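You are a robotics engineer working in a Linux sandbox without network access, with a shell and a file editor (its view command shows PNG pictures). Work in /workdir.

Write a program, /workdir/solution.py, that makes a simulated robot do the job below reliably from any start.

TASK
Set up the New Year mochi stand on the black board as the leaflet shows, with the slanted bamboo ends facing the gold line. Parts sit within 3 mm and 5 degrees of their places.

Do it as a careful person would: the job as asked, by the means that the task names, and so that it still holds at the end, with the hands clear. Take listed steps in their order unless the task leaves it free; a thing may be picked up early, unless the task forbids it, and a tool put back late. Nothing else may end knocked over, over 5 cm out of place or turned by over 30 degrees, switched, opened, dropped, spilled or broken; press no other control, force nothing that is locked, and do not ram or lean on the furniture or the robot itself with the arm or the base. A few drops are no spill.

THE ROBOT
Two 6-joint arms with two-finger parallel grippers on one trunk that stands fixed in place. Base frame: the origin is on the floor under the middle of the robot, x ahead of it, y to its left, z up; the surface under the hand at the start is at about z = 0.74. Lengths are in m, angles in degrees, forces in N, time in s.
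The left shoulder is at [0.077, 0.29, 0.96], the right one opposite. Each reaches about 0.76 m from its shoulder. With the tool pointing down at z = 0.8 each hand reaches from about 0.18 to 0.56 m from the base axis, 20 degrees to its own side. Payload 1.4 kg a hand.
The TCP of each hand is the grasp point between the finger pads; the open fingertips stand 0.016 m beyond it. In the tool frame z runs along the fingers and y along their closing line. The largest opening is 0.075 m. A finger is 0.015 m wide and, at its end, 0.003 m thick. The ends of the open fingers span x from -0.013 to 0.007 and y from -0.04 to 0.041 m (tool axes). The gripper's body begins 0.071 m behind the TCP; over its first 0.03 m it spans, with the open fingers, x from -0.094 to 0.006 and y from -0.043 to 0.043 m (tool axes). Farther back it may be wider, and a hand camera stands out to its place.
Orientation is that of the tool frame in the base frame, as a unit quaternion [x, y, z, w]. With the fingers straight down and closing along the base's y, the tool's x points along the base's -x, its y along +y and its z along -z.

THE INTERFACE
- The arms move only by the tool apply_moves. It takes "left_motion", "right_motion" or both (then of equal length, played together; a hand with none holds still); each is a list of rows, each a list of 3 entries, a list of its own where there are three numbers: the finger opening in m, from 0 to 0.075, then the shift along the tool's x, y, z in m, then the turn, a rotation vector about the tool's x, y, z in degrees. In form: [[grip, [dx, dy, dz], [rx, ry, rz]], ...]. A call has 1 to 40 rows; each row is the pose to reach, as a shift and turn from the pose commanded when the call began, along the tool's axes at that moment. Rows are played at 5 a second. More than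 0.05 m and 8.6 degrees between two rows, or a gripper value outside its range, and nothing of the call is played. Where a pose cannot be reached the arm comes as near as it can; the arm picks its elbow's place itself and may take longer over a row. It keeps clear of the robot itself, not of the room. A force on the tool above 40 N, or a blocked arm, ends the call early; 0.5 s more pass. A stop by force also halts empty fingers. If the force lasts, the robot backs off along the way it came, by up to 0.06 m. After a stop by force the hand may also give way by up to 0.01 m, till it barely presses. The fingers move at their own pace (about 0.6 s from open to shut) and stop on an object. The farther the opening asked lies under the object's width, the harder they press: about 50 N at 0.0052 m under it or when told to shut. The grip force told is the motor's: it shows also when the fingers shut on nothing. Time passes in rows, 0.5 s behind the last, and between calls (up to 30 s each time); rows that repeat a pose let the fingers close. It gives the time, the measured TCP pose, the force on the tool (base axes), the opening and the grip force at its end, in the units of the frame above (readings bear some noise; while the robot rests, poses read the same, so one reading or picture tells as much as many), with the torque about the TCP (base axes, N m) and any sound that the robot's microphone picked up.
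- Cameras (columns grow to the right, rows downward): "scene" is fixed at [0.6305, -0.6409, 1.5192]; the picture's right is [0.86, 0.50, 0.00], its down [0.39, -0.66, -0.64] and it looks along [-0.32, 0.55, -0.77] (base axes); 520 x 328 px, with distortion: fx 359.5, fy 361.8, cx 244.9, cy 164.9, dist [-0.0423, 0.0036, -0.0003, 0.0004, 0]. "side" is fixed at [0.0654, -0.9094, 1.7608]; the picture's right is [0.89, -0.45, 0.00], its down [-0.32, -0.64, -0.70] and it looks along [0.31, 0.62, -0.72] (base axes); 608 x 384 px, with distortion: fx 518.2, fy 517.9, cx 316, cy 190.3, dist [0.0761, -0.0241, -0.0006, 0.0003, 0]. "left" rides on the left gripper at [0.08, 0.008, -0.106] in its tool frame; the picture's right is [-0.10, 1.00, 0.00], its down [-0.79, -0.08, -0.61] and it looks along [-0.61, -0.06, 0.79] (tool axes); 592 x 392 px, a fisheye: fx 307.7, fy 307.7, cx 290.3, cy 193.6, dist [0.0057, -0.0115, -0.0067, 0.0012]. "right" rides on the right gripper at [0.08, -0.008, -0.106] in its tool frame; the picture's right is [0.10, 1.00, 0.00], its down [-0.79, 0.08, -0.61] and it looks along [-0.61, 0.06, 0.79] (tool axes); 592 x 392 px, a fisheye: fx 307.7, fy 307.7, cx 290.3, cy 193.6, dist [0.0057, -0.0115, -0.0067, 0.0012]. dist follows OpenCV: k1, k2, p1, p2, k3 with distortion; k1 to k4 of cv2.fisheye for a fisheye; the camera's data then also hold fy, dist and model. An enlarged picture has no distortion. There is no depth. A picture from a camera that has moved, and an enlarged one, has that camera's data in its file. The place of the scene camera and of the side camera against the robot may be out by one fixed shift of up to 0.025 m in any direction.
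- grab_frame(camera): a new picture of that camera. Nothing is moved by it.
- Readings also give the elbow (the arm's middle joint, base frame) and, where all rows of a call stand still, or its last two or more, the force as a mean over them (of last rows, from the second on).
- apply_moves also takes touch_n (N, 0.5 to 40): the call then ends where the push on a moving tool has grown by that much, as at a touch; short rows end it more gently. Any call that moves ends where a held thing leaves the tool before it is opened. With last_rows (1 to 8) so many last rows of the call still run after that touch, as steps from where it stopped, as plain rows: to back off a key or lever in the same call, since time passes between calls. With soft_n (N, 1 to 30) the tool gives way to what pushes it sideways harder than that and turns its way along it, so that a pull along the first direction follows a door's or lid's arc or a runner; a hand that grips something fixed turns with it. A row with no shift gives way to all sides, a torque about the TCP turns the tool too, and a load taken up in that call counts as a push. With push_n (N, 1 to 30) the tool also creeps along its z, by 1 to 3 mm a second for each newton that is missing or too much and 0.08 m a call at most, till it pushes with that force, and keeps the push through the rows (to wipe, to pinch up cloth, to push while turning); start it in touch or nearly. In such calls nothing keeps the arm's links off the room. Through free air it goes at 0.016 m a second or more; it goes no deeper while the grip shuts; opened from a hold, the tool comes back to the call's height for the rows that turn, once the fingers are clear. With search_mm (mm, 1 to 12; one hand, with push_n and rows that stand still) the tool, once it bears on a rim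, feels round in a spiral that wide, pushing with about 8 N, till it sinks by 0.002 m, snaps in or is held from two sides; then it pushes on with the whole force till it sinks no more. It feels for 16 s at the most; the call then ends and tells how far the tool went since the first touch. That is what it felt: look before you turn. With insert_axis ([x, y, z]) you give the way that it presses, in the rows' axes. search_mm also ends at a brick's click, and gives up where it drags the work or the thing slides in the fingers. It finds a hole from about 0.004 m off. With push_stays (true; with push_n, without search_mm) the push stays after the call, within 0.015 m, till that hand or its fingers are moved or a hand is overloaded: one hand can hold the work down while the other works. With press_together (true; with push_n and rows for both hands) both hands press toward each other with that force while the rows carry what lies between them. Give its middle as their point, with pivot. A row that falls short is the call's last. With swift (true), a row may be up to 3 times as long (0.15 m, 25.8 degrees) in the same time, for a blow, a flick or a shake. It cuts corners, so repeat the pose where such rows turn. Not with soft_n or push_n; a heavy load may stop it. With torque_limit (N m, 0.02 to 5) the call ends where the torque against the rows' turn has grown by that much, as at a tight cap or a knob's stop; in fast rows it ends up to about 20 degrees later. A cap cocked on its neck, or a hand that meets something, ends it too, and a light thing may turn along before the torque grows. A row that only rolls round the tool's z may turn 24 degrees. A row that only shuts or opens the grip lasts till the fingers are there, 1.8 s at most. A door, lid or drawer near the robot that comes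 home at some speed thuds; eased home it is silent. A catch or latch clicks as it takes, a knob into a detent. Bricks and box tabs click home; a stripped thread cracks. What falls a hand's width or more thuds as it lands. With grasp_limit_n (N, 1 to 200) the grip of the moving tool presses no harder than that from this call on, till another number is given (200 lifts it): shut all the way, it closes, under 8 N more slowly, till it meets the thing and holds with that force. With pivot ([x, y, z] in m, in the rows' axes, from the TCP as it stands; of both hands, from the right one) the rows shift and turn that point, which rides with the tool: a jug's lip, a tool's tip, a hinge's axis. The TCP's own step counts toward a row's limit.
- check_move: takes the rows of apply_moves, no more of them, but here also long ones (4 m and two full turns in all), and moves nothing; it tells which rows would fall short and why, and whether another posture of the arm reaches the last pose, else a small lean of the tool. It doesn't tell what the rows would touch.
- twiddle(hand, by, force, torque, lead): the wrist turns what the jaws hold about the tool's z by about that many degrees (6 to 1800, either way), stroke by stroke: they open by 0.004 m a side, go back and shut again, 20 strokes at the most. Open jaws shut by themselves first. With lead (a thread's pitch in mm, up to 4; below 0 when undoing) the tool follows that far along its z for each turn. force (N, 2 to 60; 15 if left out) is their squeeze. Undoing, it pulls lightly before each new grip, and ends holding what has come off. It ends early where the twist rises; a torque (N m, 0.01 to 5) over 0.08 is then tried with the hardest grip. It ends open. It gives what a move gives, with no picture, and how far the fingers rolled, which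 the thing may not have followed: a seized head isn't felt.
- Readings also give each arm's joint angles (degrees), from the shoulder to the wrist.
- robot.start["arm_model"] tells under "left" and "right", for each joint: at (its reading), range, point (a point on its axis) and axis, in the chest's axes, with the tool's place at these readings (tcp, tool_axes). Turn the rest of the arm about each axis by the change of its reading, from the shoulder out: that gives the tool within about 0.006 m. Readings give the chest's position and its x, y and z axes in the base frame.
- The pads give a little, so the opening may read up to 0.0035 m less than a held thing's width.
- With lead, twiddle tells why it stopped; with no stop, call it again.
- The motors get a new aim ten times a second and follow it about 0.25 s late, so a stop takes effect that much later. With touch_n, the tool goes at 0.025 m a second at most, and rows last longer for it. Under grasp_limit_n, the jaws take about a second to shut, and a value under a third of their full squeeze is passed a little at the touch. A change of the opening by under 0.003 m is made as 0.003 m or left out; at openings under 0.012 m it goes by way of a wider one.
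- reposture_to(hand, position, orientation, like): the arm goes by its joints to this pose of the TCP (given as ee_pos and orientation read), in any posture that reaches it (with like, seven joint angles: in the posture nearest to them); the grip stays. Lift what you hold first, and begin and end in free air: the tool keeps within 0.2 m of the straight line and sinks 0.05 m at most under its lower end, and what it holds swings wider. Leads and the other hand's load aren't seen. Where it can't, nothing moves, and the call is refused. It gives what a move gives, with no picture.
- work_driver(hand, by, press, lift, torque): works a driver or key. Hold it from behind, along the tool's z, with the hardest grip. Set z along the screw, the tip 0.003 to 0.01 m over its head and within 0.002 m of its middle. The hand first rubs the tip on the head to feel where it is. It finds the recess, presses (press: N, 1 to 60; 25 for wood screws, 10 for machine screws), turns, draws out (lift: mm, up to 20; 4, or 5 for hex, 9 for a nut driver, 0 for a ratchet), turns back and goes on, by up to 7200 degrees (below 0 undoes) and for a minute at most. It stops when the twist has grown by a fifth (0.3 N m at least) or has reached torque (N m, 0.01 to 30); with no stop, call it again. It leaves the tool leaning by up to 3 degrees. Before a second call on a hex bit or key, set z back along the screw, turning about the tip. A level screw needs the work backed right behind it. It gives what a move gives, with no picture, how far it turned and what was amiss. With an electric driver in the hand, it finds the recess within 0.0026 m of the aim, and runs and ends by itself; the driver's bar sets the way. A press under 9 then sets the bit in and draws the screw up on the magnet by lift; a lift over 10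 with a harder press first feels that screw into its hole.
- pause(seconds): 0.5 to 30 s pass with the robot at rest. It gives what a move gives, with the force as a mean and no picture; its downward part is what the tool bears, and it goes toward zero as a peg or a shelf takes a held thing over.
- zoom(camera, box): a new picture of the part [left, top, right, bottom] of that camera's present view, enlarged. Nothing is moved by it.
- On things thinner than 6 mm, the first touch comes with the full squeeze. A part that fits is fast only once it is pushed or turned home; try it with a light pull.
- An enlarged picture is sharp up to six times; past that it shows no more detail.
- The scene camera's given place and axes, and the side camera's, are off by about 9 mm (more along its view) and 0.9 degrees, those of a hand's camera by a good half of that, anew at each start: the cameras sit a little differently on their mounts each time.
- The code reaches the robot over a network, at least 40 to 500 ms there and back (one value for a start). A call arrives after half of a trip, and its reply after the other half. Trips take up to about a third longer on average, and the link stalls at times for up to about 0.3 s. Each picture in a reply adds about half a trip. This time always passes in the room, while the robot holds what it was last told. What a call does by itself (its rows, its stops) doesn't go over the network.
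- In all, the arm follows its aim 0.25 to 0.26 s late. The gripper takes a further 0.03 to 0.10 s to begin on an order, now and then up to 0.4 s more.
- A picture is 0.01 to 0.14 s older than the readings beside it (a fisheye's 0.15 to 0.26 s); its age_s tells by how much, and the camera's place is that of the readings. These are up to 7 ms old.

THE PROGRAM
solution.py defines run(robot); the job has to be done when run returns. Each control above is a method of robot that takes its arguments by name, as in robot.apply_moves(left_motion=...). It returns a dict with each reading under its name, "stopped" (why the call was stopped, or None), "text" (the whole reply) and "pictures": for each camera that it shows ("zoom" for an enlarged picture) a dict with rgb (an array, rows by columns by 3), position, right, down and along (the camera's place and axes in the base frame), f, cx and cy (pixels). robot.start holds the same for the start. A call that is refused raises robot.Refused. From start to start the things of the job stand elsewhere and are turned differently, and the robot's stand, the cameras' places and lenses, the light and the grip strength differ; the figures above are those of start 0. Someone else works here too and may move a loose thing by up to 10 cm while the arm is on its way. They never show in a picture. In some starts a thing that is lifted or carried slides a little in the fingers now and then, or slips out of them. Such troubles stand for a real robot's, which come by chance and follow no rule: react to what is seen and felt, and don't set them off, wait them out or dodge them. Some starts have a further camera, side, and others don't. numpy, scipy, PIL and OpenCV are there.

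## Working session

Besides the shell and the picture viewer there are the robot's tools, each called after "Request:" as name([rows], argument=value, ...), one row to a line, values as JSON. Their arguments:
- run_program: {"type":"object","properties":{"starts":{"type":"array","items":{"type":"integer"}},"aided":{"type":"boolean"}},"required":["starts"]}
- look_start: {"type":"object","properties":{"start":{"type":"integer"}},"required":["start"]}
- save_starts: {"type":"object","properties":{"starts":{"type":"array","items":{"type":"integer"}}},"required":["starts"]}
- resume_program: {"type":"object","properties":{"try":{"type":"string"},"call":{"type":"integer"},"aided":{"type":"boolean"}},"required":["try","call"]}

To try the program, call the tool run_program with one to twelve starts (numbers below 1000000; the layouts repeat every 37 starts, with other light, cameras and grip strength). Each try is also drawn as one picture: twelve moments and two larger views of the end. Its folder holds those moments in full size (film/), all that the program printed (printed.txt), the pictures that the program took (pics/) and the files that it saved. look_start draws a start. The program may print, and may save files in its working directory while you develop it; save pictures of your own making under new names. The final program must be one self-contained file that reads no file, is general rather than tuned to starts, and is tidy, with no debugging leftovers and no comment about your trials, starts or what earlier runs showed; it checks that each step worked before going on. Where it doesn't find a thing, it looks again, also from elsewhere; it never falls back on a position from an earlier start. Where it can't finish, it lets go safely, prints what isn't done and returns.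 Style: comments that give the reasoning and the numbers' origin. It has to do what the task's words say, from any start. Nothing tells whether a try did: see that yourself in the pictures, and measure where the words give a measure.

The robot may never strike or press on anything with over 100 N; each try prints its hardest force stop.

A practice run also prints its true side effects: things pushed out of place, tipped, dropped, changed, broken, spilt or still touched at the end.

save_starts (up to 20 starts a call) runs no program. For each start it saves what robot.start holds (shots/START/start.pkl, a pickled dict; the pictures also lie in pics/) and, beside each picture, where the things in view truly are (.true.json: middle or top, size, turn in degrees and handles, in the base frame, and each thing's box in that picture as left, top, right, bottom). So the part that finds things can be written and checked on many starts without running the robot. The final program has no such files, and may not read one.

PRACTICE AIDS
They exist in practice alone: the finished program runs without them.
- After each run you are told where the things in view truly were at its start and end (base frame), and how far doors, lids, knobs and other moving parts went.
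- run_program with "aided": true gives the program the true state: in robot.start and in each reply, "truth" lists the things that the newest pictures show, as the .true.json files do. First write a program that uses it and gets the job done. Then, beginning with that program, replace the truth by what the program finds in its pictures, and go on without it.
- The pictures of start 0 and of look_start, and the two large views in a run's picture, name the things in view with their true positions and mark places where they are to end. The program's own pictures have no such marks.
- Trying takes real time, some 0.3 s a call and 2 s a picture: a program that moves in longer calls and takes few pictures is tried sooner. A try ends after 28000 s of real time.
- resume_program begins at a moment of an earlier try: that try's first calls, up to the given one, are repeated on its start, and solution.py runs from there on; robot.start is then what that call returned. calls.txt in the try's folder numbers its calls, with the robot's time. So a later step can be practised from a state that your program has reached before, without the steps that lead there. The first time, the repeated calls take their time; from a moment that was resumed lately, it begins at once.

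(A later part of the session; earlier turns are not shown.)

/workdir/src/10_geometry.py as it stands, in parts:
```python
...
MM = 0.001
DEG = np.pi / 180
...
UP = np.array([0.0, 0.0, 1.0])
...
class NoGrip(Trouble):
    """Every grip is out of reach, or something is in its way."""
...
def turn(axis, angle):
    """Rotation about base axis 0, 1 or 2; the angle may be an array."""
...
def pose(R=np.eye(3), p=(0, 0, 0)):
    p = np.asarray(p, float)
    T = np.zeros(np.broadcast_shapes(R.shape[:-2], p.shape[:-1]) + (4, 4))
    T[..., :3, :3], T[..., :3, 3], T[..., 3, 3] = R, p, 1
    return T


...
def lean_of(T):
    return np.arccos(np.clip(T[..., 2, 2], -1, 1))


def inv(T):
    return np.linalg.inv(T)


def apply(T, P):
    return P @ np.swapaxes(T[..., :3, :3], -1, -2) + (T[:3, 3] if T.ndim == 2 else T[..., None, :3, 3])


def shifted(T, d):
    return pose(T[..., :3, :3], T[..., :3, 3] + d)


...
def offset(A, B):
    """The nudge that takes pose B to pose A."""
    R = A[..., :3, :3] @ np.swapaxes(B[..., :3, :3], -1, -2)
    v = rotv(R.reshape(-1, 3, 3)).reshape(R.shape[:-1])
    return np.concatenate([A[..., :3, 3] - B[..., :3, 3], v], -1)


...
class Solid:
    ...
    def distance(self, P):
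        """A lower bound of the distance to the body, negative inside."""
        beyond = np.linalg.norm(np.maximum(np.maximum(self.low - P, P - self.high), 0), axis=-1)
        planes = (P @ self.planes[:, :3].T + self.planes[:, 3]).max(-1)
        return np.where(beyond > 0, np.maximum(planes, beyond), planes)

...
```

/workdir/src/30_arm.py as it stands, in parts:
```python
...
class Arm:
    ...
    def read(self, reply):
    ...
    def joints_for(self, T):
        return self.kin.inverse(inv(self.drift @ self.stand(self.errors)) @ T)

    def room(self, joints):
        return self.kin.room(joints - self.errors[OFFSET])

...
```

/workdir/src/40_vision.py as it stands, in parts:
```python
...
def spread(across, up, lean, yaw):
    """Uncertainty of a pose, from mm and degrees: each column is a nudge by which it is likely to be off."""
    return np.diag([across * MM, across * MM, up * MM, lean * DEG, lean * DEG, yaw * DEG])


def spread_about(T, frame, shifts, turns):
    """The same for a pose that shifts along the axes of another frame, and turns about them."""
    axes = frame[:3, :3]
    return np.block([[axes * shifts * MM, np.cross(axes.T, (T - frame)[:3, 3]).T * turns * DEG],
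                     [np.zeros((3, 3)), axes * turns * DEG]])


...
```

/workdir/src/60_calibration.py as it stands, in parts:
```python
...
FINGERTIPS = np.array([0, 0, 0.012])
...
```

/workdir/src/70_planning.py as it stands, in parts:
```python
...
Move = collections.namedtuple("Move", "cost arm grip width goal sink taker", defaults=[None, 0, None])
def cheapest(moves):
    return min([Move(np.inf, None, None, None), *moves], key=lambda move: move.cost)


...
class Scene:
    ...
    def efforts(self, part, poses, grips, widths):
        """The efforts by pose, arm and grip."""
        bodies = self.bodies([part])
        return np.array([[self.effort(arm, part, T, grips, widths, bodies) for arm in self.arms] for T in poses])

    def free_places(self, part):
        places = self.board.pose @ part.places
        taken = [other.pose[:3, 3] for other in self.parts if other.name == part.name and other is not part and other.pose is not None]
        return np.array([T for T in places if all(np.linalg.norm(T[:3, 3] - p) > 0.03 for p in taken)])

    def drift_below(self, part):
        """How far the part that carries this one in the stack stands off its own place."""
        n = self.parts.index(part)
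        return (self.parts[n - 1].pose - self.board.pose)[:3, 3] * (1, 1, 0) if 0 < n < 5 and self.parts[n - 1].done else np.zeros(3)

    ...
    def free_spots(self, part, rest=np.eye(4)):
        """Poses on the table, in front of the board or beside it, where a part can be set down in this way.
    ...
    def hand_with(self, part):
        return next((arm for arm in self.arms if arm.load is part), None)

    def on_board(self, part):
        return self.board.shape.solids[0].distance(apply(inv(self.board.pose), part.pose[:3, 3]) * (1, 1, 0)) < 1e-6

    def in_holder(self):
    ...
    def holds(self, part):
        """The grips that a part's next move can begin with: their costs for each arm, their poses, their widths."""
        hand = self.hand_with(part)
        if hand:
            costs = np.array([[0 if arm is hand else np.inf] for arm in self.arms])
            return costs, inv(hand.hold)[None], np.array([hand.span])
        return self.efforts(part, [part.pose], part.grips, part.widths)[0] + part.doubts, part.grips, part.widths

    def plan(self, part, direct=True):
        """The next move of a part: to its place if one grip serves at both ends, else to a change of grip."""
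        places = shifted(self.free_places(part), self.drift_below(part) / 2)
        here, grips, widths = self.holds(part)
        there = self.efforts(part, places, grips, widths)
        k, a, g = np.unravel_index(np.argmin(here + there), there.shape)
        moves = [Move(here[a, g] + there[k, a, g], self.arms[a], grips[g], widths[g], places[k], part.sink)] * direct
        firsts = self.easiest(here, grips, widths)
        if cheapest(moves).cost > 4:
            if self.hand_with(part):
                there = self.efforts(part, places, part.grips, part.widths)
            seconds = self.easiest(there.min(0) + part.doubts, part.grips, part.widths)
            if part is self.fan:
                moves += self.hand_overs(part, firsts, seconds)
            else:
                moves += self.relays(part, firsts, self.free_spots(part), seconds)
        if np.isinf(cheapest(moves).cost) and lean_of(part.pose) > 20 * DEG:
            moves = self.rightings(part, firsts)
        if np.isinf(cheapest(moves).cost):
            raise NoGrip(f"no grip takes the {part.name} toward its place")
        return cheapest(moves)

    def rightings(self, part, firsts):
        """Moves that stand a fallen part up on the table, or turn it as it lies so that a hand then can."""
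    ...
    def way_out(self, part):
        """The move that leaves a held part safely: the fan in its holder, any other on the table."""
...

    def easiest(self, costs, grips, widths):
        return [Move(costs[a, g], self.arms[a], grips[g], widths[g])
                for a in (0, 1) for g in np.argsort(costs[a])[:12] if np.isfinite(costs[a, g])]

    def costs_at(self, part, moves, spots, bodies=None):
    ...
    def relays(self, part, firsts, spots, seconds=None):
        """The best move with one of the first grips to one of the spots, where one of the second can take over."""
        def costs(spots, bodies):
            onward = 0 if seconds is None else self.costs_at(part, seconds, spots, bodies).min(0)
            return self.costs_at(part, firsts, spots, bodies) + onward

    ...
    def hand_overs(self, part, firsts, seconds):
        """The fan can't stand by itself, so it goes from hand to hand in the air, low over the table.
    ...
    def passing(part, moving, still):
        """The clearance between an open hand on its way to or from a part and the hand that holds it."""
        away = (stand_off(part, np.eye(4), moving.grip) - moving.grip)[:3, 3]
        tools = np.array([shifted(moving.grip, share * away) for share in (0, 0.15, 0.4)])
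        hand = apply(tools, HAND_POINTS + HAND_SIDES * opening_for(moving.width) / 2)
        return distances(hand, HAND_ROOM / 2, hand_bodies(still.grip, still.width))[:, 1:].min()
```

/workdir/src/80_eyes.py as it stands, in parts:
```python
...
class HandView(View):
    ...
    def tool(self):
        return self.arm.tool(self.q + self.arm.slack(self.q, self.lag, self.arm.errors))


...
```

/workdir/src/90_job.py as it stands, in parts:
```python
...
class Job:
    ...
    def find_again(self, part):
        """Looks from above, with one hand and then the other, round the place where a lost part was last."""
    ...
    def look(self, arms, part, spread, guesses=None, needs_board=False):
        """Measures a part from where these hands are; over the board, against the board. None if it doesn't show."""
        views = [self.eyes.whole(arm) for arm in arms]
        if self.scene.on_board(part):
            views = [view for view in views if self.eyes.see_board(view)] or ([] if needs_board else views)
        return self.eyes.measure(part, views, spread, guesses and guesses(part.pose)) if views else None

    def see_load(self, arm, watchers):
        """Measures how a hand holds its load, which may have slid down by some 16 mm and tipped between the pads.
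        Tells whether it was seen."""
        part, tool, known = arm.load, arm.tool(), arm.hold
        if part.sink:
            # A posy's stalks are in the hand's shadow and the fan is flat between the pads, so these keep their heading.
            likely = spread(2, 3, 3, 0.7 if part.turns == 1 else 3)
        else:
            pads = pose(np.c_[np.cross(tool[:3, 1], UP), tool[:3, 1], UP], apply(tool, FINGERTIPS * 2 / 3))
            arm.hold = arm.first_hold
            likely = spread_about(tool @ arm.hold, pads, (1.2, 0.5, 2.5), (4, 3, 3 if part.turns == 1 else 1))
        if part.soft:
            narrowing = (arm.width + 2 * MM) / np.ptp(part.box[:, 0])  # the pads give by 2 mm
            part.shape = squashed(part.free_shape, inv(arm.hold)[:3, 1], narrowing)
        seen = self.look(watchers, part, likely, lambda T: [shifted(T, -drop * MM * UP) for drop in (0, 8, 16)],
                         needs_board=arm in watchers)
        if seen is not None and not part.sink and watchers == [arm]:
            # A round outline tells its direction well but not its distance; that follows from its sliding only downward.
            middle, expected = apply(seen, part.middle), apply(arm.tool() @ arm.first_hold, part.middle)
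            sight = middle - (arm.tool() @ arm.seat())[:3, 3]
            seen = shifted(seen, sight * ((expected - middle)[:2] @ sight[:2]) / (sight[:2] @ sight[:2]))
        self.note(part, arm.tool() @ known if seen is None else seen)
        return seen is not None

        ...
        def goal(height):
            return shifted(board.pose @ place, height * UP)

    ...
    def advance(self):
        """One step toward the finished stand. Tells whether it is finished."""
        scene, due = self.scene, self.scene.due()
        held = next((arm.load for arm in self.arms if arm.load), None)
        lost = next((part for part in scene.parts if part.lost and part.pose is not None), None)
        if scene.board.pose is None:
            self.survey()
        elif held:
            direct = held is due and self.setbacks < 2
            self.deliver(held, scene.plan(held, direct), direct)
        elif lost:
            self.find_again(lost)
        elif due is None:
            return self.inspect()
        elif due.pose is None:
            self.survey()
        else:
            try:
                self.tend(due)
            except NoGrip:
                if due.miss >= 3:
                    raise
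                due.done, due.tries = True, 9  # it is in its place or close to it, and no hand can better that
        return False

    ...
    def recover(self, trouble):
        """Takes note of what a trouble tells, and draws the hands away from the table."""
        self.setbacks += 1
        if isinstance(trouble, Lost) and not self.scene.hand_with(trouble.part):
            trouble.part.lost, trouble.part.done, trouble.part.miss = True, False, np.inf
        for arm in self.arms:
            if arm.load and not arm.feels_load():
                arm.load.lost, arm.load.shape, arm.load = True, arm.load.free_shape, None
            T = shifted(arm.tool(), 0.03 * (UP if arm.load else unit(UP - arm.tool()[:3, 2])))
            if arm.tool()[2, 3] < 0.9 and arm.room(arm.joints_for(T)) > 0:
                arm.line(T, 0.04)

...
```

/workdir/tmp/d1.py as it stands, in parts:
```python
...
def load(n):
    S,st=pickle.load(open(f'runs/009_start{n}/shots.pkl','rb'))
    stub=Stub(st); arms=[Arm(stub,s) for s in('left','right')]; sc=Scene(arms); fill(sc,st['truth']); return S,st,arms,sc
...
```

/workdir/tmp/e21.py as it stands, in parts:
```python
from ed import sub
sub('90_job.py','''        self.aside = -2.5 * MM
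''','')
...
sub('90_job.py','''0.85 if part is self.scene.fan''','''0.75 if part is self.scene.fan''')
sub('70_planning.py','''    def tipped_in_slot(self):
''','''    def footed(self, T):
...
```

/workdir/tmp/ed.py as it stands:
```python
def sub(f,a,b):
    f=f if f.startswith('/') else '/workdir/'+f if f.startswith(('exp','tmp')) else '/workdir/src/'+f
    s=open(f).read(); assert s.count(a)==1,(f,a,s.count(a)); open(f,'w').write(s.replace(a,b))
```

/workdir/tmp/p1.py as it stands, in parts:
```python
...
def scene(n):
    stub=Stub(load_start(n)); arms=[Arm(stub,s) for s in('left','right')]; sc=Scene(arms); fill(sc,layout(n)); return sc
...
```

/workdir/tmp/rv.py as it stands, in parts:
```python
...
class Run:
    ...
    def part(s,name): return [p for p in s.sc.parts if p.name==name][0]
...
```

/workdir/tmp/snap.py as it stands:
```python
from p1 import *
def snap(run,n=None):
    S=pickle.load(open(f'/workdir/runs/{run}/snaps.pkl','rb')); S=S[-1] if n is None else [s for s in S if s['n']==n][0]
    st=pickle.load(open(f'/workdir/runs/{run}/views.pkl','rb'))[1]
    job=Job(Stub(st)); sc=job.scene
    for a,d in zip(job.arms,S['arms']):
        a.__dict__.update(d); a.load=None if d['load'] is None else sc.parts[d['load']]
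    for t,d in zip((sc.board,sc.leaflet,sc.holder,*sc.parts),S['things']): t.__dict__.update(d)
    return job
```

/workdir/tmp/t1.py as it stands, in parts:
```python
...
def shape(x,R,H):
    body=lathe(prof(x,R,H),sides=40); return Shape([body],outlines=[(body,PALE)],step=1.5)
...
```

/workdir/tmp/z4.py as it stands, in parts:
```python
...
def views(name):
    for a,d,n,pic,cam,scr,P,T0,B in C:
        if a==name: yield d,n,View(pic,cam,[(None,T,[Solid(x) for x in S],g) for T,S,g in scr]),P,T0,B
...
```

```bash
cd /workdir && export PYTHONPATH=$PYTHONPATH:/workdir/tmp; cat > tmp/h13.py <<'EOF'
# all slips in full runs: part, where it fell, where it was found
import glob,re
n=0
for d in sorted(glob.glob('runs/0[23]*_start*')):
    try: L=open(d+'/log.txt').read().split('\n')
    except: continue
    full=any(l.startswith('PLAN ped') for l in L) and any(l.startswith('PLAN dish') for l in L)
    if not full: continue
    n+=1
    txt=open(d+'/calls_text.txt').read().split('--- ')[1:]
    for i,l in enumerate(L):
        if 'TROUBLE' in l and 'slipped out' in l:
            st=[x for x in L[:i] if '!! stopped' in x]
            k=int(st[-1].split()[2]) if st else int(re.search(r'@(\d+)',l)[1])
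            side='left' if st and 'left hand' in st[-1] else 'right'
            pos=re.search(side+r'_ee_pos: (.*)',txt[k-1])[1]
            f=[x for x in L[i:i+12] if x.startswith('  find') and 'q' in x]
            print(d[5:],l.split('the ')[1][:12],k,re.search(r'row \d+',st[-1])[0] if st else '',txt[k-1].split('\n')[0].split('=')[1][:8],pos,'|',f[-1][7:110] if f else '')
print(n)
EOF
python3 tmp/h13.py
cat > tmp/h14.py <<'EOF'
from snap import *
np.set_printoptions(precision=3,suppress=True,linewidth=200)
job=snap('037_start152',178); sc=job.scene; L,R=job.arms; fan=sc.fan
print(R.tool(),R.hold,offset(R.hold,R.first_hold))
here,grips,widths=sc.holds(fan); places=sc.free_places(fan)
print(sc.efforts(fan,places,grips,widths), R.room(R.joints_for(places[0]@grips[0]))/DEG, R.joints_for(places[0]@grips[0])/DEG)
there=sc.efforts(fan,places,fan.grips,fan.widths); 
firsts=sc.easiest(here,grips,widths); seconds=sc.easiest(there.min(0)+fan.doubts,fan.grips,fan.widths)
for t in seconds: print(t.arm.side,'%.1f'%t.cost,t.grip[:3,3],t.grip[:3,2],'%.1f %.1f'%(sc.passing(fan,firsts[0],t)/MM,sc.passing(fan,t,firsts[0])/MM))
EOF
python3 tmp/h14.py
```

```text
021_start18 large mochi  74 row 7 7 rows,  [0.3854, -0.196, 0.7836] | large mochi 8 q0.95 n80 (0.399 -0.183 1) est-truth 0.4 -0.9 z-1.7 yaw 0.0 lean 0.0/0
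021_start2 large mochi  83 row 8 16 rows, [0.4191, -0.091, 0.8948] | large mochi 8 q1.00 n80 (0.397 -0.121 1) est-truth 0.9 0.3 z-1.8 yaw 0.0 lean 0.0/0
021_start2 posy has sli 583 row 3 6 rows,  [0.4967, 0.0588, 0.8193] | 
022_start2 small mochi  108 row 7 7 rows,  [0.3859, -0.3467, 0.7868] | small mochi 1 q0.95 n59 (0.391 -0.352 -7) est-truth 1.8 -0.2 z-3.5 yaw 0.0 lean 1.0/0
022_start5 orange has s 145 row 7 37 rows, [0.4703, -0.2325, 0.8478] | orange 1 q0.92 n107 (0.542 -0.261 83) est-truth -1.8 -1.0 z15.5 yaw -10.5 lean 91.4/0
022_start8 small mochi  117 row 6 7 rows,  [0.3532, -0.5095, 0.792] | small mochi 1 q1.00 n61 (0.363 -0.435 1) est-truth 2.6 0.1 z-2.9 yaw 0.0 lean 1.7/0
023_start2 large mochi  80 row 15 16 rows, [0.5012, -0.0469, 0.8513] | large mochi 1 q0.94 n77 (0.494 -0.024 10) est-truth 1.5 -1.0 z-0.5 yaw 0.0 lean 1.7/0
024_start10 small mochi  104 row 6 7 rows,  [0.2898, -0.1014, 0.7921] | small mochi 1 q0.88 n59 (0.290 -0.096 -1) est-truth 0.6 1.2 z-2.2 yaw 0.0 lean 6.7/0
033_start13 large mochi  80 row 6 7 rows,  [0.3002, -0.3069, 0.7893] | large mochi 1 q0.65 n91 (0.310 -0.304 -1) est-truth 5.0 -1.4 z-1.9 yaw 0.0 lean 2.5/0
033_start13 large mochi  109 row 6 18 rows, [0.3896, -0.2123, 0.8415] | large mochi 1 q0.95 n83 (0.366 -0.251 -3) est-truth -0.0 -0.2 z-2.6 yaw 0.0 lean 7.6/0
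033_start13 large mochi  230 row 5 8 rows,  [0.4494, -0.0429, 0.8593] | large mochi 1 q0.95 n76 (0.459 -0.039 -3) est-truth -0.0 0.6 z-2.6 yaw 0.0 lean 4.6/0
037_start150 large mochi  81 row 10 16 rows, [0.4556, -0.072, 0.8923] | large mochi 1 q0.88 n79 (0.510 -0.025 -4) est-truth 266.5 -163.4 z813.5 yaw 0.0 lean 7.9/180
50
[[ 0.033  0.997  0.07   0.537]
 [ 0.999 -0.034  0.018 -0.107]
 [ 0.02   0.069 -0.997  0.926]
 [ 0.     0.     0.     1.   ]] [[-0.022  1.     0.009 -0.012]
 [ 1.     0.022 -0.016  0.003]
 [-0.016  0.009 -1.     0.141]
 [ 0.     0.     0.     1.   ]] [-0.01   0.003  0.    -0.016 -0.011  0.022]
[[[inf]
  [inf]]] 6.964780001128036 [ 18.93   48.763  56.016  76.012  88.575 109.336]
left 0.3 [-0.     0.037  0.133] [ 0.    -0.866 -0.5  ] -18.3 -24.5
left 0.3 [-0.     0.026  0.128] [ 0.    -0.866 -0.5  ] -19.3 -25.6
left 0.3 [-0.     0.037  0.134] [ 0.    -0.819 -0.574] -28.4 -27.7
left 0.3 [-0.     0.037  0.133] [ 0.    -0.906 -0.423] -13.9 -23.1
left 0.3 [-0.     0.026  0.128] [ 0.    -0.906 -0.423] -11.0 -24.8
left 0.3 [-0.     0.027  0.129] [ 0.    -0.819 -0.574] -29.1 -26.5
left 0.3 [-0.     0.037  0.132] [ 0.    -0.94  -0.342] -11.3 -22.6
left 0.3 [-0.     0.026  0.127] [ 0.    -0.94  -0.342] -8.4 -22.8
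left 0.4 [-0.     0.026  0.127] [ 0.    -0.966 -0.259] -1.7 -21.1
left 0.4 [-0.     0.037  0.131] [ 0.    -0.966 -0.259] -6.6 -18.9
left 0.5 [-0.     0.037  0.131] [ 0.    -0.985 -0.174] 0.1 -15.1
left 0.5 [-0.     0.026  0.127] [ 0.    -0.985 -0.174] 1.4 -15.0
right 0.1 [-0.    -0.022  0.134] [ 0.     0.574 -0.819] -32.5 -32.7
right 0.1 [-0.    -0.025  0.132] [ 0.     0.643 -0.766] -27.3 -30.8
right 0.1 [-0.    -0.036  0.136] [ 0.     0.574 -0.819] -26.2 -31.3
right 0.1 [ 0.    -0.031  0.139] [-0.     0.574 -0.819] -27.4 -30.8
right 0.1 [-0.    -0.036  0.136] [ 0.     0.643 -0.766] -26.9 -27.6
right 0.1 [-0.    -0.02   0.136] [ 0.     0.5   -0.866] -33.5 -34.2
right 0.1 [ 0.    -0.032  0.139] [-0.     0.643 -0.766] -26.1 -27.0
right 0.1 [-0.    -0.027  0.13 ] [ 0.     0.707 -0.707] -27.8 -28.2
right 0.1 [-0.    -0.037  0.135] [ 0.     0.707 -0.707] -22.0 -26.8
right 0.1 [ 0.    -0.032  0.139] [-0.     0.707 -0.707] -27.1 -28.1
right 0.2 [-0.    -0.019  0.137] [-0.     0.643 -0.766] -25.9 -33.7
right 0.2 [-0.    -0.017  0.138] [-0.     0.574 -0.819] -27.2 -32.1
```

```bash
cd /workdir && sed -n '/PLAN fan/,/PLAN posy/p' runs/037_start148/log.txt | cut -c1-150 | head -34; echo; sed -n '/PLAN fan/,/PLAN posy/p' runs/037_start157/log.txt | cut -c1-150 | head -18
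```

```text
PLAN fan @145 t272 right cost 0.4 39/17  > 40/23 goal [66.0, 0.0, -16.0] 
  measure fan @148 t276 q0.69 n327 [1.9 0.9 1.3 | -0.1 -1.0 1.0] est-truth 1.4 1.3 z-0.2 yaw -0.4 lean 1.4/1
  approach @149 t281 [1.0 1.4 0.8 | 0.5 -0.2 0.0]
  measure fan @151 t281 q0.75 n324 [-0.2 -0.3 0.2 | 0.3 -0.1 0.0] est-truth 1.1 0.6 z-0.0 yaw -0.4 lean 1.4/1
  grip @152 t283 0.0 -> 2.1 mm 50.1 N
  watch @155 t294 left face 0.83
  board True q0.72 n321 seen [-0.0 0.1 0.3 | -0.0 -0.1 -0.0] drift [-0.6 -0.5 -0.5 | -0.3 -0.0 0.2]
  board True q0.98 n61 seen [0.0 -0.0 0.0 | -0.0 -0.0 0.0] drift [-0.2 0.6 0.3 | 0.1 0.1 0.1]
  measure fan @159 t294 q0.36 n388 NONE
TROUBLE @159 t294 the fan or its place doesn't show as it should
PLAN fan @159 t294 right cost 0.2 39/23 held > 40/22 goal [66.0, 0.0, -16.0] 
  watch @162 t309 left face 0.84
  board True q0.73 n337 seen [-0.1 0.1 0.2 | -0.0 -0.1 -0.0] drift [0.1 -1.2 -0.5 | -0.3 -0.1 0.1]
  board True q0.98 n64 seen [0.0 -0.0 0.0 | -0.0 0.0 0.0] drift [-0.1 0.3 0.6 | 0.0 0.1 0.1]
  measure fan @166 t309 q0.31 n389 NONE
TROUBLE @166 t309 the fan or its place doesn't show as it should
PLAN fan @166 t309 right cost 1.8 39/22 held > 40/19 goal [-97.0, 96.0, 58.0] handover
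  watch @169 t327 left face 0.53
  measure fan @171 t327 q0.78 n269 [-1.3 -10.5 -6.0 | -5.6 0.1 1.6] est-truth -3.3 3.8 z5.5 yaw 1.4 lean 5.4/7
  measure fan @174 t331 q0.63 n233 [5.4 -0.6 0.5 | -2.1 -2.3 -1.5] est-truth -1.1 6.3 z5.7 yaw -0.2 lean 7.7/7
  approach @175 t337 [0.6 0.8 -0.1 | 0.2 0.2 0.6]
  measure fan @177 t337 q0.72 n273 [-0.1 -1.0 -0.9 | 0.6 -0.1 -0.4] est-truth -1.6 4.5 z5.2 yaw -0.7 lean 7.2/7
  nudge [-0.5 -0.6 1.1 | 0.0 -1.0 0.3]
  grip @179 t341 0.0 -> 2.2 mm 50.1 N
  grip @181 t344 23.0 -> 23.2 mm 0.2 N
PLAN fan @182 t346 left cost 0.3 62/39 held > 55/37 goal [66.0, -0.0, -16.0] 
  watch @186 t368 right face 0.90
  board True q1.00 n22 seen [-0.2 -0.0 0.1 | -0.0 0.0 -0.0] drift [-0.0 0.2 0.3 | -0.0 0.0 0.2]
  board True q0.86 n53 seen [0.0 0.1 0.0 | -0.0 0.0 -0.0] drift [0.4 -1.4 0.5 | -0.2 0.1 -0.2]
  measure fan @190 t368 q0.91 n341 [-0.4 1.2 -1.8 | 2.3 0.1 -0.5] est-truth -0.1 1.0 z3.8 yaw 0.1 lean 3.0/3
  board True q0.98 n25 seen [-0.0 -0.0 0.1 | -0.0 -0.0 -0.0] drift [0.1 -0.0 0.6 | -0.0 0.1 0.1]
  board True q0.90 n54 seen [0.0 0.1 -0.0 | -0.0 0.1 -0.0] drift [0.1 -1.7 0.5 | -0.3 0.1 -0.3]
  measure fan @195 t372 q0.84 n345 [-0.0 -0.0 0.2 | -0.0 0.0 -0.3] est-truth -0.5 0.7 z1.0 yaw -0.4 lean 0.2/0
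  approach @196 t376 [2.6 1.4 5.9 | 0.1 -0.6 0.4]

PLAN fan @151 t293 right cost 0.6 40/28  > 40/35 goal [66.0, 0.0, -16.0] 
  measure fan @154 t299 q0.58 n366 [0.7 0.2 -0.6 | 0.0 -0.6 1.4] est-truth 2.8 -0.6 z-2.9 yaw 1.5 lean 0.9/1
  approach @155 t305 [-0.3 -1.4 -4.5 | -0.5 0.3 -0.1]
  measure fan @157 t305 q0.45 n410 NONE
PLAN fan @158 t309 right cost 0.7 40/27  > 40/34 goal [66.0, 0.0, -16.0] 
  measure fan @161 t311 q0.76 n368 [0.3 3.8 2.7 | 0.1 0.6 -1.6] est-truth 1.9 3.1 z-0.2 yaw -0.1 lean 0.4/0
  approach @162 t316 [0.9 -2.1 -1.2 | -0.6 -0.0 0.2]
  measure fan @164 t316 q0.78 n411 [-0.1 -0.7 1.0 | -0.4 -0.0 0.0] est-truth 1.7 3.0 z0.8 yaw -0.1 lean 0.4/0
  nudge [0.5 1.9 -1.9 | 1.4 0.7 -0.6]
  nudge [0.6 -1.6 -2.0 | 2.6 -0.0 -0.3]
  grip @167 t322 0.0 -> 2.1 mm 55.2 N
  watch @170 t334 left face 0.82
  board True q0.97 n40 seen [0.5 0.6 0.8 | -0.0 -0.0 -0.1] drift [0.1 -0.1 0.3 | -0.0 0.2 0.1]
  board True q0.99 n81 seen [0.1 0.0 -0.0 | -0.1 0.1 0.1] drift [-0.3 0.7 0.4 | -0.0 0.4 -0.3]
  measure fan @174 t334 q0.90 n300 [-0.4 -0.7 1.0 | 0.9 0.2 -0.0] est-truth 0.9 1.4 z1.8 yaw 0.7 lean 0.8/1
  board True q0.96 n58 seen [0.1 0.3 0.8 | -0.0 0.0 0.0] drift [-0.1 0.3 0.2 | -0.0 0.1 0.3]
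  board True q1.00 n84 seen [0.0 0.0 0.0 | -0.0 0.1 0.0] drift [-0.4 0.7 0.4 | -0.0 0.4 -0.2]
  measure fan @179 t338 q0.86 n303 [-0.3 -0.1 0.2 | 0.2 0.3 -0.3] est-truth 0.7 1.8 z1.0 yaw 0.9 lean 0.3/0
```

```bash
cd /workdir && cat tmp/rv.py; sed -n 1,262p src/40_vision.py | sed -n '95,262p'
```

```text
import sys; sys.path.insert(0,'/workdir/tmp'); sys.path.insert(0,'/workdir')
from dev import *
_SC={}
class Run:
    def __init__(s,name):
        s.V,st=pickle.load(open(f'/workdir/runs/{name}/views.pkl','rb')); s.stub=Stub(st)
        s.arms=[Arm(s.stub,x) for x in('left','right')]; s.sc=Scene(s.arms); s.eyes=Eyes(s.stub,s.sc); s.by={v['n']:v for v in s.V}
    def view(s,n):
        d=s.by[n]; a=s.arms[d['side']=='right']; o=a.other; sc=s.sc
        a.q,a.aim,a.width,a.errors,a.drift=d['q'],d['q']+d['lag'],d['opening'],d['errors'],d['drift']; o.q,o.aim,o.width,o.errors=d['other']; o.drift=np.eye(4)
        for t,T in zip((sc.board,sc.leaflet,sc.holder,*sc.parts),d['poses']): t.pose=T
        return s.eyes.update([HandView(d['pic'],a)])[0]
    def part(s,name): return [p for p in s.sc.parts if p.name==name][0]
    def img(s,n,names=(),scale=1):
        v=s.view(n); im=draw(v,[(t.shape,t.pose) for t in s.sc.things() if t.name in names],scale,1); cv2.putText(im,str(n),(5,20),0,.6,(0,255,0),2); return im
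TN={'pedestal':('wooden pedestal',0),'dish':('offering dish',0),'large mochi':('large round mochi',0),'small mochi':('small round mochi',0),'orange':('little orange',90),'fan':('paper fan',90),'posy':('bamboo posy',90)}
def truth(R,n,part):
    """true pose (upright) of the part in the scene frame of view n"""
    B=[t for v in R.V for t in v['truth'] or [] if t['name']=='lacquer board'][0]; B=standing(B['centre'][0]-.006,B['centre'][1],.762)
    G=R.sc.board.pose@inv(B); c=[t for t in R.by[n]['truth'] if t['name']==TN[part.name][0]]
    if not c: return None
    t=min(c,key=lambda t:np.linalg.norm(apply(G,np.array(t['centre']))-part.pose[:3,3]))
    return G@standing(*t['centre'][:2],t['centre'][2]-t['size'][2]/2 if t.get('tilt',0) else t['foot_top_z'][0],(t['yaw']+TN[part.name][1])*DEG)
def rectangle(x, y, z):
    return [(x[0], y[0], z), (x[1], y[0], z), (x[1], y[1], z), (x[0], y[1], z)]


def ellipse(centre, u, v, sides=48):
    angles = np.arange(sides)[:, None] * 2 * np.pi / sides
    return centre + np.cos(angles) * u + np.sin(angles) * v


class Shape:
    """What a thing looks like: painted or sharp edges, bodies whose outlines show, and the solids it is made of."""

    def __init__(self, solids, marks=(), outlines=(), step=2):
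        self.solids, self.outlines, self.step = solids, outlines, step * MM
        self.marks = np.vstack([np.zeros((0, 10)), *marks])
        self.corners = np.vstack([solid.points for solid in solids])

    def edges(self, view, T):
        """The edge points that the view should show if the shape stands at T, and what share that is of all."""
        eye = apply(inv(T), view.eye)
        E = np.vstack([self.marks[:0]] + [edge_points(*body.outline(eye), kind, self.step) for body, kind in self.outlines])
        E = E[(E[:, 2] > self.corners[:, 2].min() + 0.1 * MM) | (E[:, 8] > -0.2)]  # a foot is lost in its shadow
        if np.linalg.norm(eye) / view.f[0] > 0.3 * MM:
            E = E[(E[:, 9] != PALE) | (E[:, 8] > -0.05)]  # and so is a white underside, unless much enlarged
        E = np.vstack([self.marks, E])
        for solid in self.solids:
            E = E[~solid.hides(eye, E[:, :3], -0.15 * MM)]
        E = np.c_[apply(T, E[:, :3]), E[:, 3:6] @ T[:3, :3].T, E[:, 6:9] @ T[:3, :3].T, E[:, 9]]
        shown = view.shows(E[:, :3], self)
        return E[shown], shown.sum() / max(len(E), 1)


class Sighting:
    """The picture's profiles across a shape's expected edges, and how the edges would shift with its pose."""
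    TAPS = np.arange(-16, 17)

    def __init__(self, view, shape, T, reach, seat=np.eye(4)):
        E, self.share = shape.edges(view, T @ seat)
        P, self.kind = E[:, :3], E[:, 9].astype(int)
        self.uv = view.project(P)
        shift = np.stack([view.project(P + d) - self.uv for d in np.eye(3) * 1e-5], -1) * 1e5
        along = unit(np.einsum("nij,nj->ni", shift, E[:, 3:6]))
        across = along[:, ::-1] * [-1, 1]
        self.across = across * np.sign(np.einsum("ni,nij,nj->n", across, shift, E[:, 6:9]) + 1e-9)[:, None]
        gain = np.einsum("ni,nij->nj", self.across, shift)
        self.count = len(E)
        if self.count < 12:
            return
        # Offsets count in pixels, or in the shapes' own accuracy of 0.35 mm where a pixel is finer than that.
        grain = max(1, 0.35 * MM * np.linalg.norm(gain, axis=1).mean())
        self.J = np.c_[gain, np.cross(P - T[:3, 3], gain)] / grain
        self.step = max(0.5, 2.5 * np.sqrt(np.mean(np.sum((self.J @ reach) ** 2, 1))) / 14)
        pitch = self.step * grain
        taps = self.uv[:, None] + self.TAPS[:, None] * pitch * self.across[:, None]
        self.profile = sum(view.colours(taps + k * pitch * 2 * along[:, None], 0.7 * pitch) for k in (-1, 0, 1)) / 3
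        change = self.slope(logs(self.profile))
        wanted = np.einsum("ntc,nc->nt", change, CONTRAST[self.kind])
        other = np.linalg.norm(change, axis=2) * np.where(self.kind >= PALE, 0.6, 0.12)[:, None]
        self.strength = np.maximum(wanted, other)  # an edge of another kind counts too, but far less

    @staticmethod
    def slope(values):
        return values[:, :-4] + values[:, 1:-3] / 2 - values[:, 3:-1] / 2 - values[:, 4:]

    def vote(self, nudges):
        """How well each nudge of the pose lays the edges on changes of the right kind."""
        merit = self.strength / (self.strength + 0.25)
        taps = np.clip(np.rint(self.J @ nudges.T / self.step).astype(int) + 14, 0, 28)
        return np.take_along_axis(merit, taps, 1).mean(0)

    def nearest(self):
        """For each point: the offset of the best edge near it, in pixels, and how clear that edge is (0 to 1)."""
        s, rows = self.strength, np.arange(self.count)
        peak = np.zeros(s.shape, bool)
        peak[:, 2:-2] = (s[:, 2:-2] >= s[:, 1:-3]) & (s[:, 2:-2] > s[:, 3:-1])
        rank = peak * np.sqrt(s) * np.exp(-(self.TAPS[2:-2] / 8.0) ** 2)
        j = np.clip(rank.argmax(1), 2, 26)
        clear = np.clip(s[rows, j] * peak[rows, j] / 0.15 - 0.2, 0, 1)
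        # The logarithm draws an edge toward its dark side, so its exact place comes from the linear colours.
        change = self.slope(self.profile)
        linear = np.einsum("ntc,nc->nt", change, change[rows, j])
        for _ in range(2):
            j = np.clip(j + np.argmax([linear[rows, j + k] for k in (-1, 0, 1)], 0) - 1, 1, 27)
        a, b, c = (linear[rows, j + k] for k in (-1, 0, 1))
        return (j - 14 + np.clip((a - c) / np.minimum(2 * (a - 2 * b + c), -1e-12), -1, 1)) * self.step, clear


Fit = collections.namedtuple("Fit", "pose information quality count share")
TRIALS = np.random.default_rng(0).normal(size=(1500, 6)) * np.linspace(0, 1.3, 1500)[:, None] ** 0.3


def fit(views, shape, T, spread, riders=()):
    """The shape's pose, from a guess that is off by about the spread. Riders are further shapes, with their poses on it.
    Votes over random nudges find the right edges; robust least squares then lays the shape on them.
    The quality is the share of the expected edge points that have a clear edge within a pixel."""
    guess, prior, reach = T, inv(spread @ spread.T), spread.copy()
    fine_rounds = 0
    while fine_rounds < 3:
        sightings = [Sighting(view, member, T, reach, seat) for view in views for member, seat in [(shape, np.eye(4)), *riders]]
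        sightings = [s for s in sightings if s.count >= 12]
        if not sightings:
            return Fit(T, np.zeros((6, 6)), 0.0, 0, 0.0)
        if max(s.step for s in sightings) > 0.5:
            nudges = TRIALS @ reach.T
            strayed = (offset(T, guess) + nudges) @ inv(spread).T
            votes = np.average([s.vote(nudges) for s in sightings], 0, [s.count for s in sightings])
            votes -= 0.002 * np.sum(strayed ** 2, 1)
            T = nudged(T, nudges[np.argsort(votes)[-5:]].mean(0))
        else:
            J, d = np.vstack([s.J for s in sightings]), np.zeros(6)
            found, clear = np.hstack([s.nearest() for s in sightings])
            for scale in (3, 2, 1.4, 1, 1)[2 * (fine_rounds > 0):]:
                weight = clear / (1 + ((found - J @ d) / scale) ** 2) ** 2
                information = J.T @ (J * weight[:, None])
                trust = max(1, len(J) / 60) * prior  # neighbouring points err together, so only some 60 count
                d = np.linalg.solve(information + trust, J.T @ (weight * found) - trust @ offset(T, guess))
            T, fine_rounds = nudged(T, d), fine_rounds + 1
        reach *= 0.5
    return Fit(T, information, np.mean(clear * (np.abs(found - J @ d) < 1)), len(J), max(s.share for s in sightings))


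def spread(across, up, lean, yaw):
    """Uncertainty of a pose, from mm and degrees: each column is a nudge by which it is likely to be off."""
    return np.diag([across * MM, across * MM, up * MM, lean * DEG, lean * DEG, yaw * DEG])


def spread_about(T, frame, shifts, turns):
    """The same for a pose that shifts along the axes of another frame, and turns about them."""
    axes = frame[:3, :3]
    return np.block([[axes * shifts * MM, np.cross(axes.T, (T - frame)[:3, 3]).T * turns * DEG],
                     [np.zeros((3, 3)), axes * turns * DEG]])


def climb(views, shape, T, spread, riders=()):
    """Fits again from each result for as long as that helps, which carries a poor guess farther."""
    best = fit(views, shape, T, spread, riders)
    for _ in range(3):
        found = best if best.quality > 0.85 else fit(views, shape, best.pose, spread, riders)
        if found.quality < best.quality + 0.02:
            break
        best = found
    return best


# A patch of colour that gives a thing away: weights that make its colour, as against the table's,
# exceed 1; its height over the thing's foot in mm; and the least and most area it shows, in mm squared.
Patch = collections.namedtuple("Patch", "colour height areas")
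IS_RED, IS_WHITE, IS_ORANGE = CONTRAST[RED] / 0.55, CONTRAST[PALE] / 0.55, CONTRAST[WARM] / 0.33
IS_GREEN, IS_DARK = np.array([-1, 2, -1]) / 0.45, CONTRAST[DARK] / 0.25


def patches(view, patch, level):
    """The middles of such patches in the view, if they lie on that level. Dark ones are not sought on known things."""
    table = np.mgrid[0.3:0.62:0.02, -0.5:0.5:0.02, TABLE_Z:1].reshape(3, -1).T
    table = table[view.shows(table)]
    if not len(table):
        return table
    colour = logs(view.blurred[0]) - np.median(logs(view.colours(view.project(table)[None], 2))[0], 0)
    mask = (colour @ patch.colour > 1).astype(np.uint8)
    if patch.colour is IS_DARK:
        v, u = np.nonzero(mask)
        mask[v, u] = view.shows(view.on_level(np.c_[u, v], TABLE_Z - 0.01))
        mask = cv2.morphologyEx(mask, cv2.MORPH_OPEN, np.ones((3, 3)))
    size = 9 if patch.colour is IS_DARK or patch.height > 100 else 3  # joins a pedestal's faces, a fan's ribs
    _, _, stats, middles = cv2.connectedComponentsWithStats(cv2.morphologyEx(mask, cv2.MORPH_CLOSE, np.ones((size, size))))
    P = view.on_level(middles, level)
    areas = stats[:, cv2.CC_STAT_AREA] * (np.linalg.norm(P - view.eye, axis=1) / view.f[0] / MM) ** 2
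    return P[(areas > patch.areas[0]) & (areas < patch.areas[1])]
```

```bash
cd /workdir && cat > tmp/h15.py <<'EOF'
import pickle,glob,collections,numpy as np
C=collections.Counter()
for d in sorted(glob.glob('runs/03[2-7]_*')):
    V,_=pickle.load(open(d+'/views.pkl','rb')); last=None; out=[]
    held=False
    for v in V:
        for t in v['truth'] or []:
            if t['name']=='paper fan' and abs(t['centre'][2]-.825)<.0015 and abs(t['yaw']+90)<15:
                k=(t['yaw']+90,t['tilt'])
                if k!=last: C[k]+=1
                last=k
for y in range(-7,8): print(y,[C[(y,t)] for t in range(5)])
EOF
python3 tmp/h15.py
```

```text
-7 [0, 0, 0, 0, 0]
-6 [0, 0, 0, 0, 0]
-5 [0, 0, 0, 0, 0]
-4 [2, 3, 0, 0, 0]
-3 [0, 1, 0, 0, 0]
-2 [8, 10, 6, 0, 0]
-1 [19, 12, 6, 3, 0]
0 [60, 54, 38, 67, 1]
1 [21, 29, 17, 8, 0]
2 [11, 8, 6, 0, 0]
3 [5, 2, 0, 0, 0]
4 [2, 1, 0, 0, 0]
5 [0, 0, 0, 0, 0]
6 [0, 0, 0, 0, 0]
7 [0, 0, 0, 0, 0]
```

```bash
cd /workdir && export PYTHONPATH=$PYTHONPATH:/workdir/tmp && cat > tmp/e22.py <<'EOF'
from ed import sub
sub('70_planning.py','''        return self.board.shape.solids[0].distance(apply(inv(self.board.pose), part.pose[:3, 3]) * (1, 1, 0)) < 1e-6
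''','''        """Whether a part is on or over the board. The fan's slot is near the edge, and it is brought there from beyond."""
        foot = apply(inv(self.board.pose), part.pose[:3, 3]) * (1, 1, 0)
        return self.board.shape.solids[0].distance(foot) < (0.025 if part is self.fan else 1e-6)
''')
sub('70_planning.py','''            if self.hand_with(part):
                there = self.efforts(part, places, part.grips, part.widths)
            seconds = self.easiest(there.min(0) + part.doubts, part.grips, part.widths)
            if part is self.fan:
                moves += self.hand_overs(part, firsts, seconds)
            else:
                moves += self.relays(part, firsts, self.free_spots(part), seconds)
        if np.isinf(cheapest(moves).cost) and lean_of(part.pose) > 20 * DEG:
            moves = self.rightings(part, firsts)
        if np.isinf(cheapest(moves).cost):
            raise NoGrip(f"no grip takes the {part.name} toward its place")
        return cheapest(moves)
''','''            onward = (self.efforts(part, places, part.grips, part.widths) if held else there).min(0) + part.doubts
            if part is self.fan:  # where the first grip is given, the easiest second ones may all clash with it
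                moves += self.hand_overs(part, firsts, self.easiest(onward, part.grips, part.widths, 80 if held else 12))
            else:
                moves += self.relays(part, firsts, self.free_spots(part), self.easiest(onward, part.grips, part.widths))
        if np.isinf(cheapest(moves).cost) and lean_of(part.pose) > 20 * DEG:
            moves = self.rightings(part, firsts)
        if np.isfinite(cheapest(moves).cost):
            return cheapest(moves)
        if held:
            return self.way_out(part)
        raise NoGrip(f"no grip takes the {part.name} toward its place")
''')
sub('70_planning.py','''        places = shifted(self.free_places(part), self.drift_below(part) / 2)
''','''        places, held = shifted(self.free_places(part), self.drift_below(part) / 2), self.hand_with(part)
''')
sub('70_planning.py','''    def easiest(self, costs, grips, widths):
        return [Move(costs[a, g], self.arms[a], grips[g], widths[g])
                for a in (0, 1) for g in np.argsort(costs[a])[:12] if np.isfinite(costs[a, g])]
''','''    def easiest(self, costs, grips, widths, count=12):
        return [Move(costs[a, g], self.arms[a], grips[g], widths[g])
                for a in (0, 1) for g in np.argsort(costs[a])[:count] if np.isfinite(costs[a, g])]
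''')
sub('90_job.py','''        part, tool, known = arm.load, arm.tool(), arm.hold
        if part.sink:
            # A posy's stalks are in the hand's shadow and the fan is flat between the pads, so these keep their heading.
            likely = spread(2, 3, 3, 0.7 if part.turns == 1 else 3)
        else:
            pads = pose(np.c_[np.cross(tool[:3, 1], UP), tool[:3, 1], UP], apply(tool, FINGERTIPS * 2 / 3))
            arm.hold = arm.first_hold
''','''        part, tool, known = arm.load, arm.tool(), arm.hold
        pads, tips = pose(np.c_[np.cross(tool[:3, 1], UP), tool[:3, 1], UP], apply(tool, FINGERTIPS * 2 / 3)), [0]
        if part is self.scene.fan:  # it lies flat between the pads, but may swing about them
            likely, tips = spread_about(tool @ arm.hold, pads, (2, 1.5, 3), (1.5, 3, 0.7)), [0, -7, 7]
        elif part.sink:  # a posy's stalks are in the hand's shadow, so it keeps its heading
            likely = spread(2, 3, 3, 0.7 if part.turns == 1 else 3)
        else:
            arm.hold = arm.first_hold
''')
sub('90_job.py','''        seen = self.look(watchers, part, likely, lambda T: [shifted(T, -drop * MM * UP) for drop in (0, 8, 16)],
                         needs_board=arm in watchers)
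''','''        slides = [pads @ pose(turn(1, tip * DEG), -drop * MM * UP) @ inv(pads) for drop in (0, 8, 16) for tip in tips]
        seen = self.look(watchers, part, likely, lambda T: slides @ T, needs_board=arm in watchers)
''')
sub('90_job.py','''        elif lost:
            self.find_again(lost)
''','''        elif lost and self.setbacks < 3:
            self.find_again(lost)
        elif lost:  # what was found nearby may only look like it
            lost.pose = None
''')
EOF
python3 tmp/e22.py; sed -i 's/slides = \[pads @ pose(turn(1, tip \* DEG), -drop \* MM \* UP) @ inv(pads) for drop in (0, 8, 16) for tip in tips\]/slides = np.array([pads @ pose(turn(1, tip * DEG), -drop * MM * UP) @ inv(pads) for drop in (0, 8, 16) for tip in tips])/' src/90_job.py; cat tmp/p1.py | head -8; cat tmp/dev.py | head -8; cat >> tmp/h14.py <<'EOF'
import time; t=time.time(); m=sc.plan(fan); print(m.cost,m.arm.side,m.goal[:3,3],m.taker and (m.taker.arm.side,m.taker.grip[:3,2:].T),m.sink,time.time()-t)
EOF
python3 tmp/h14.py | tail -3
```

```text
import sys; sys.path.insert(0,'tmp')
from dev import *
from lay import layout
NAME={'wooden pedestal':('pedestal',0),'offering dish':('dish',0),'large round mochi':('large mochi',0),'small round mochi':('small mochi',0),'little orange':('orange',90),'paper fan':('fan',90),'bamboo posy':('posy',90)}
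def fill(sc,L):
    for t in L:
        c=t['centre']
        if t['name'] in NAME:
right 0.2 [-0.    -0.019  0.137] [-0.     0.643 -0.766] -25.9 -33.7
right 0.2 [-0.    -0.017  0.138] [-0.     0.574 -0.819] -27.2 -32.1
1.4586648457387472 right [ 0.468 -0.377  0.747] None 0.027 0.21386027336120605cat: tmp/dev.py: No such file or directory
```

```bash
cd /workdir && export PYTHONPATH=$PYTHONPATH:/workdir/tmp && cat > tmp/e23.py <<'EOF'
from ed import sub
sub('90_job.py','''        elif lost and self.setbacks < 3:
            self.find_again(lost)
        elif lost:  # what was found nearby may only look like it
            lost.pose = None
''','''        elif lost:
            self.find_again(lost)
''')
sub('90_job.py','''            trouble.part.lost, trouble.part.done, trouble.part.miss = True, False, np.inf
''','''            trouble.part.lost, trouble.part.done, trouble.part.miss = True, False, np.inf
        due = self.scene.due()
        if self.setbacks == 3 and due and due.miss == np.inf and not self.scene.hand_with(due):
            due.lost, due.pose = True, None  # what was taken for it may only look like it, so the whole table is searched
''')
EOF
python3 tmp/e23.py; cat > tmp/h16.py <<'EOF'
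from snap import *
import time
np.set_printoptions(precision=3,suppress=True,linewidth=200)
job=snap('037_start152',178); sc=job.scene; L,R=job.arms; fan=sc.fan; places=sc.free_places(fan)
onward=sc.efforts(fan,places,fan.grips,fan.widths).min(0)
for g in range(0,len(fan.grips),7):
    R.hold=inv(fan.grips[g]); R.span=fan.widths[g]; firsts=sc.easiest(*sc.holds(fan)); r=[]
    for c in 12,80:
        t=time.time(); r.append('%.1f (%.1fs)'%(cheapest(sc.hand_overs(fan,firsts,sc.easiest(onward,fan.grips,fan.widths,c))).cost,time.time()-t))
    print(fan.grips[g][:3,3],fan.grips[g][:3,2],r)
EOF
python3 tmp/h16.py
```

```text
[0.    0.026 0.133] [-0.    -0.996  0.087] ['inf (0.2s)', 'inf (0.2s)']
[0.    0.036 0.137] [-0.    -0.985 -0.174] ['inf (0.2s)', 'inf (0.2s)']
[0.    0.023 0.135] [-0.    -0.866 -0.5  ] ['inf (0.1s)', 'inf (0.1s)']
[0.    0.032 0.139] [-0.    -0.707 -0.707] ['inf (0.1s)', 'inf (0.1s)']
[-0.     0.008  0.141] [-0.    -0.342 -0.94 ] ['inf (0.1s)', 'inf (0.1s)']
[-0.    -0.012  0.14 ] [ 0.     0.259 -0.966] ['3.4 (0.1s)', '2.7 (0.2s)']
[-0.    -0.036  0.136] [ 0.     0.643 -0.766] ['1.6 (0.5s)', '1.6 (0.5s)']
[-0.    -0.026  0.128] [ 0.     0.866 -0.5  ] ['1.7 (0.5s)', '1.7 (0.5s)']
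[-0.    -0.037  0.131] [ 0.     0.966 -0.259] ['1.9 (0.7s)', '1.9 (0.7s)']
[-0.    -0.025  0.126] [0.    0.996 0.087] ['2.7 (0.6s)', '2.7 (0.6s)']
[ 0.    -0.036  0.136] [-0.     0.996 -0.087] ['inf (0.4s)', 'inf (0.4s)']
[ 0.    -0.023  0.134] [-0.     0.906 -0.423] ['1.8 (0.5s)', '1.8 (0.4s)']
[ 0.    -0.033  0.139] [-0.     0.766 -0.643] ['1.7 (0.4s)', '1.7 (0.5s)']
[-0.    -0.014  0.14 ] [-0.     0.5   -0.866] ['1.8 (0.4s)', '1.8 (0.4s)']
[-0.     0.007  0.142] [ 0.    -0.087 -0.996] ['inf (0.1s)', 'inf (0.1s)']
[-0.     0.036  0.136] [ 0.    -0.574 -0.819] ['inf (0.1s)', 'inf (0.1s)']
[-0.     0.027  0.129] [ 0.    -0.819 -0.574] ['inf (0.1s)', 'inf (0.1s)']
[-0.     0.037  0.132] [ 0.    -0.94  -0.342] ['inf (0.3s)', 'inf (0.2s)']
[-0.     0.025  0.126] [ 0. -1. -0.] ['inf (0.2s)', 'inf (0.3s)']
[ 0.01  -0.     0.075] [-0.866  0.    -0.5  ] ['inf (0.1s)', 'inf (0.2s)']
[-0.013  0.     0.061] [ 0.999 -0.    -0.035] ['1.9 (0.5s)', '1.9 (0.6s)']
```

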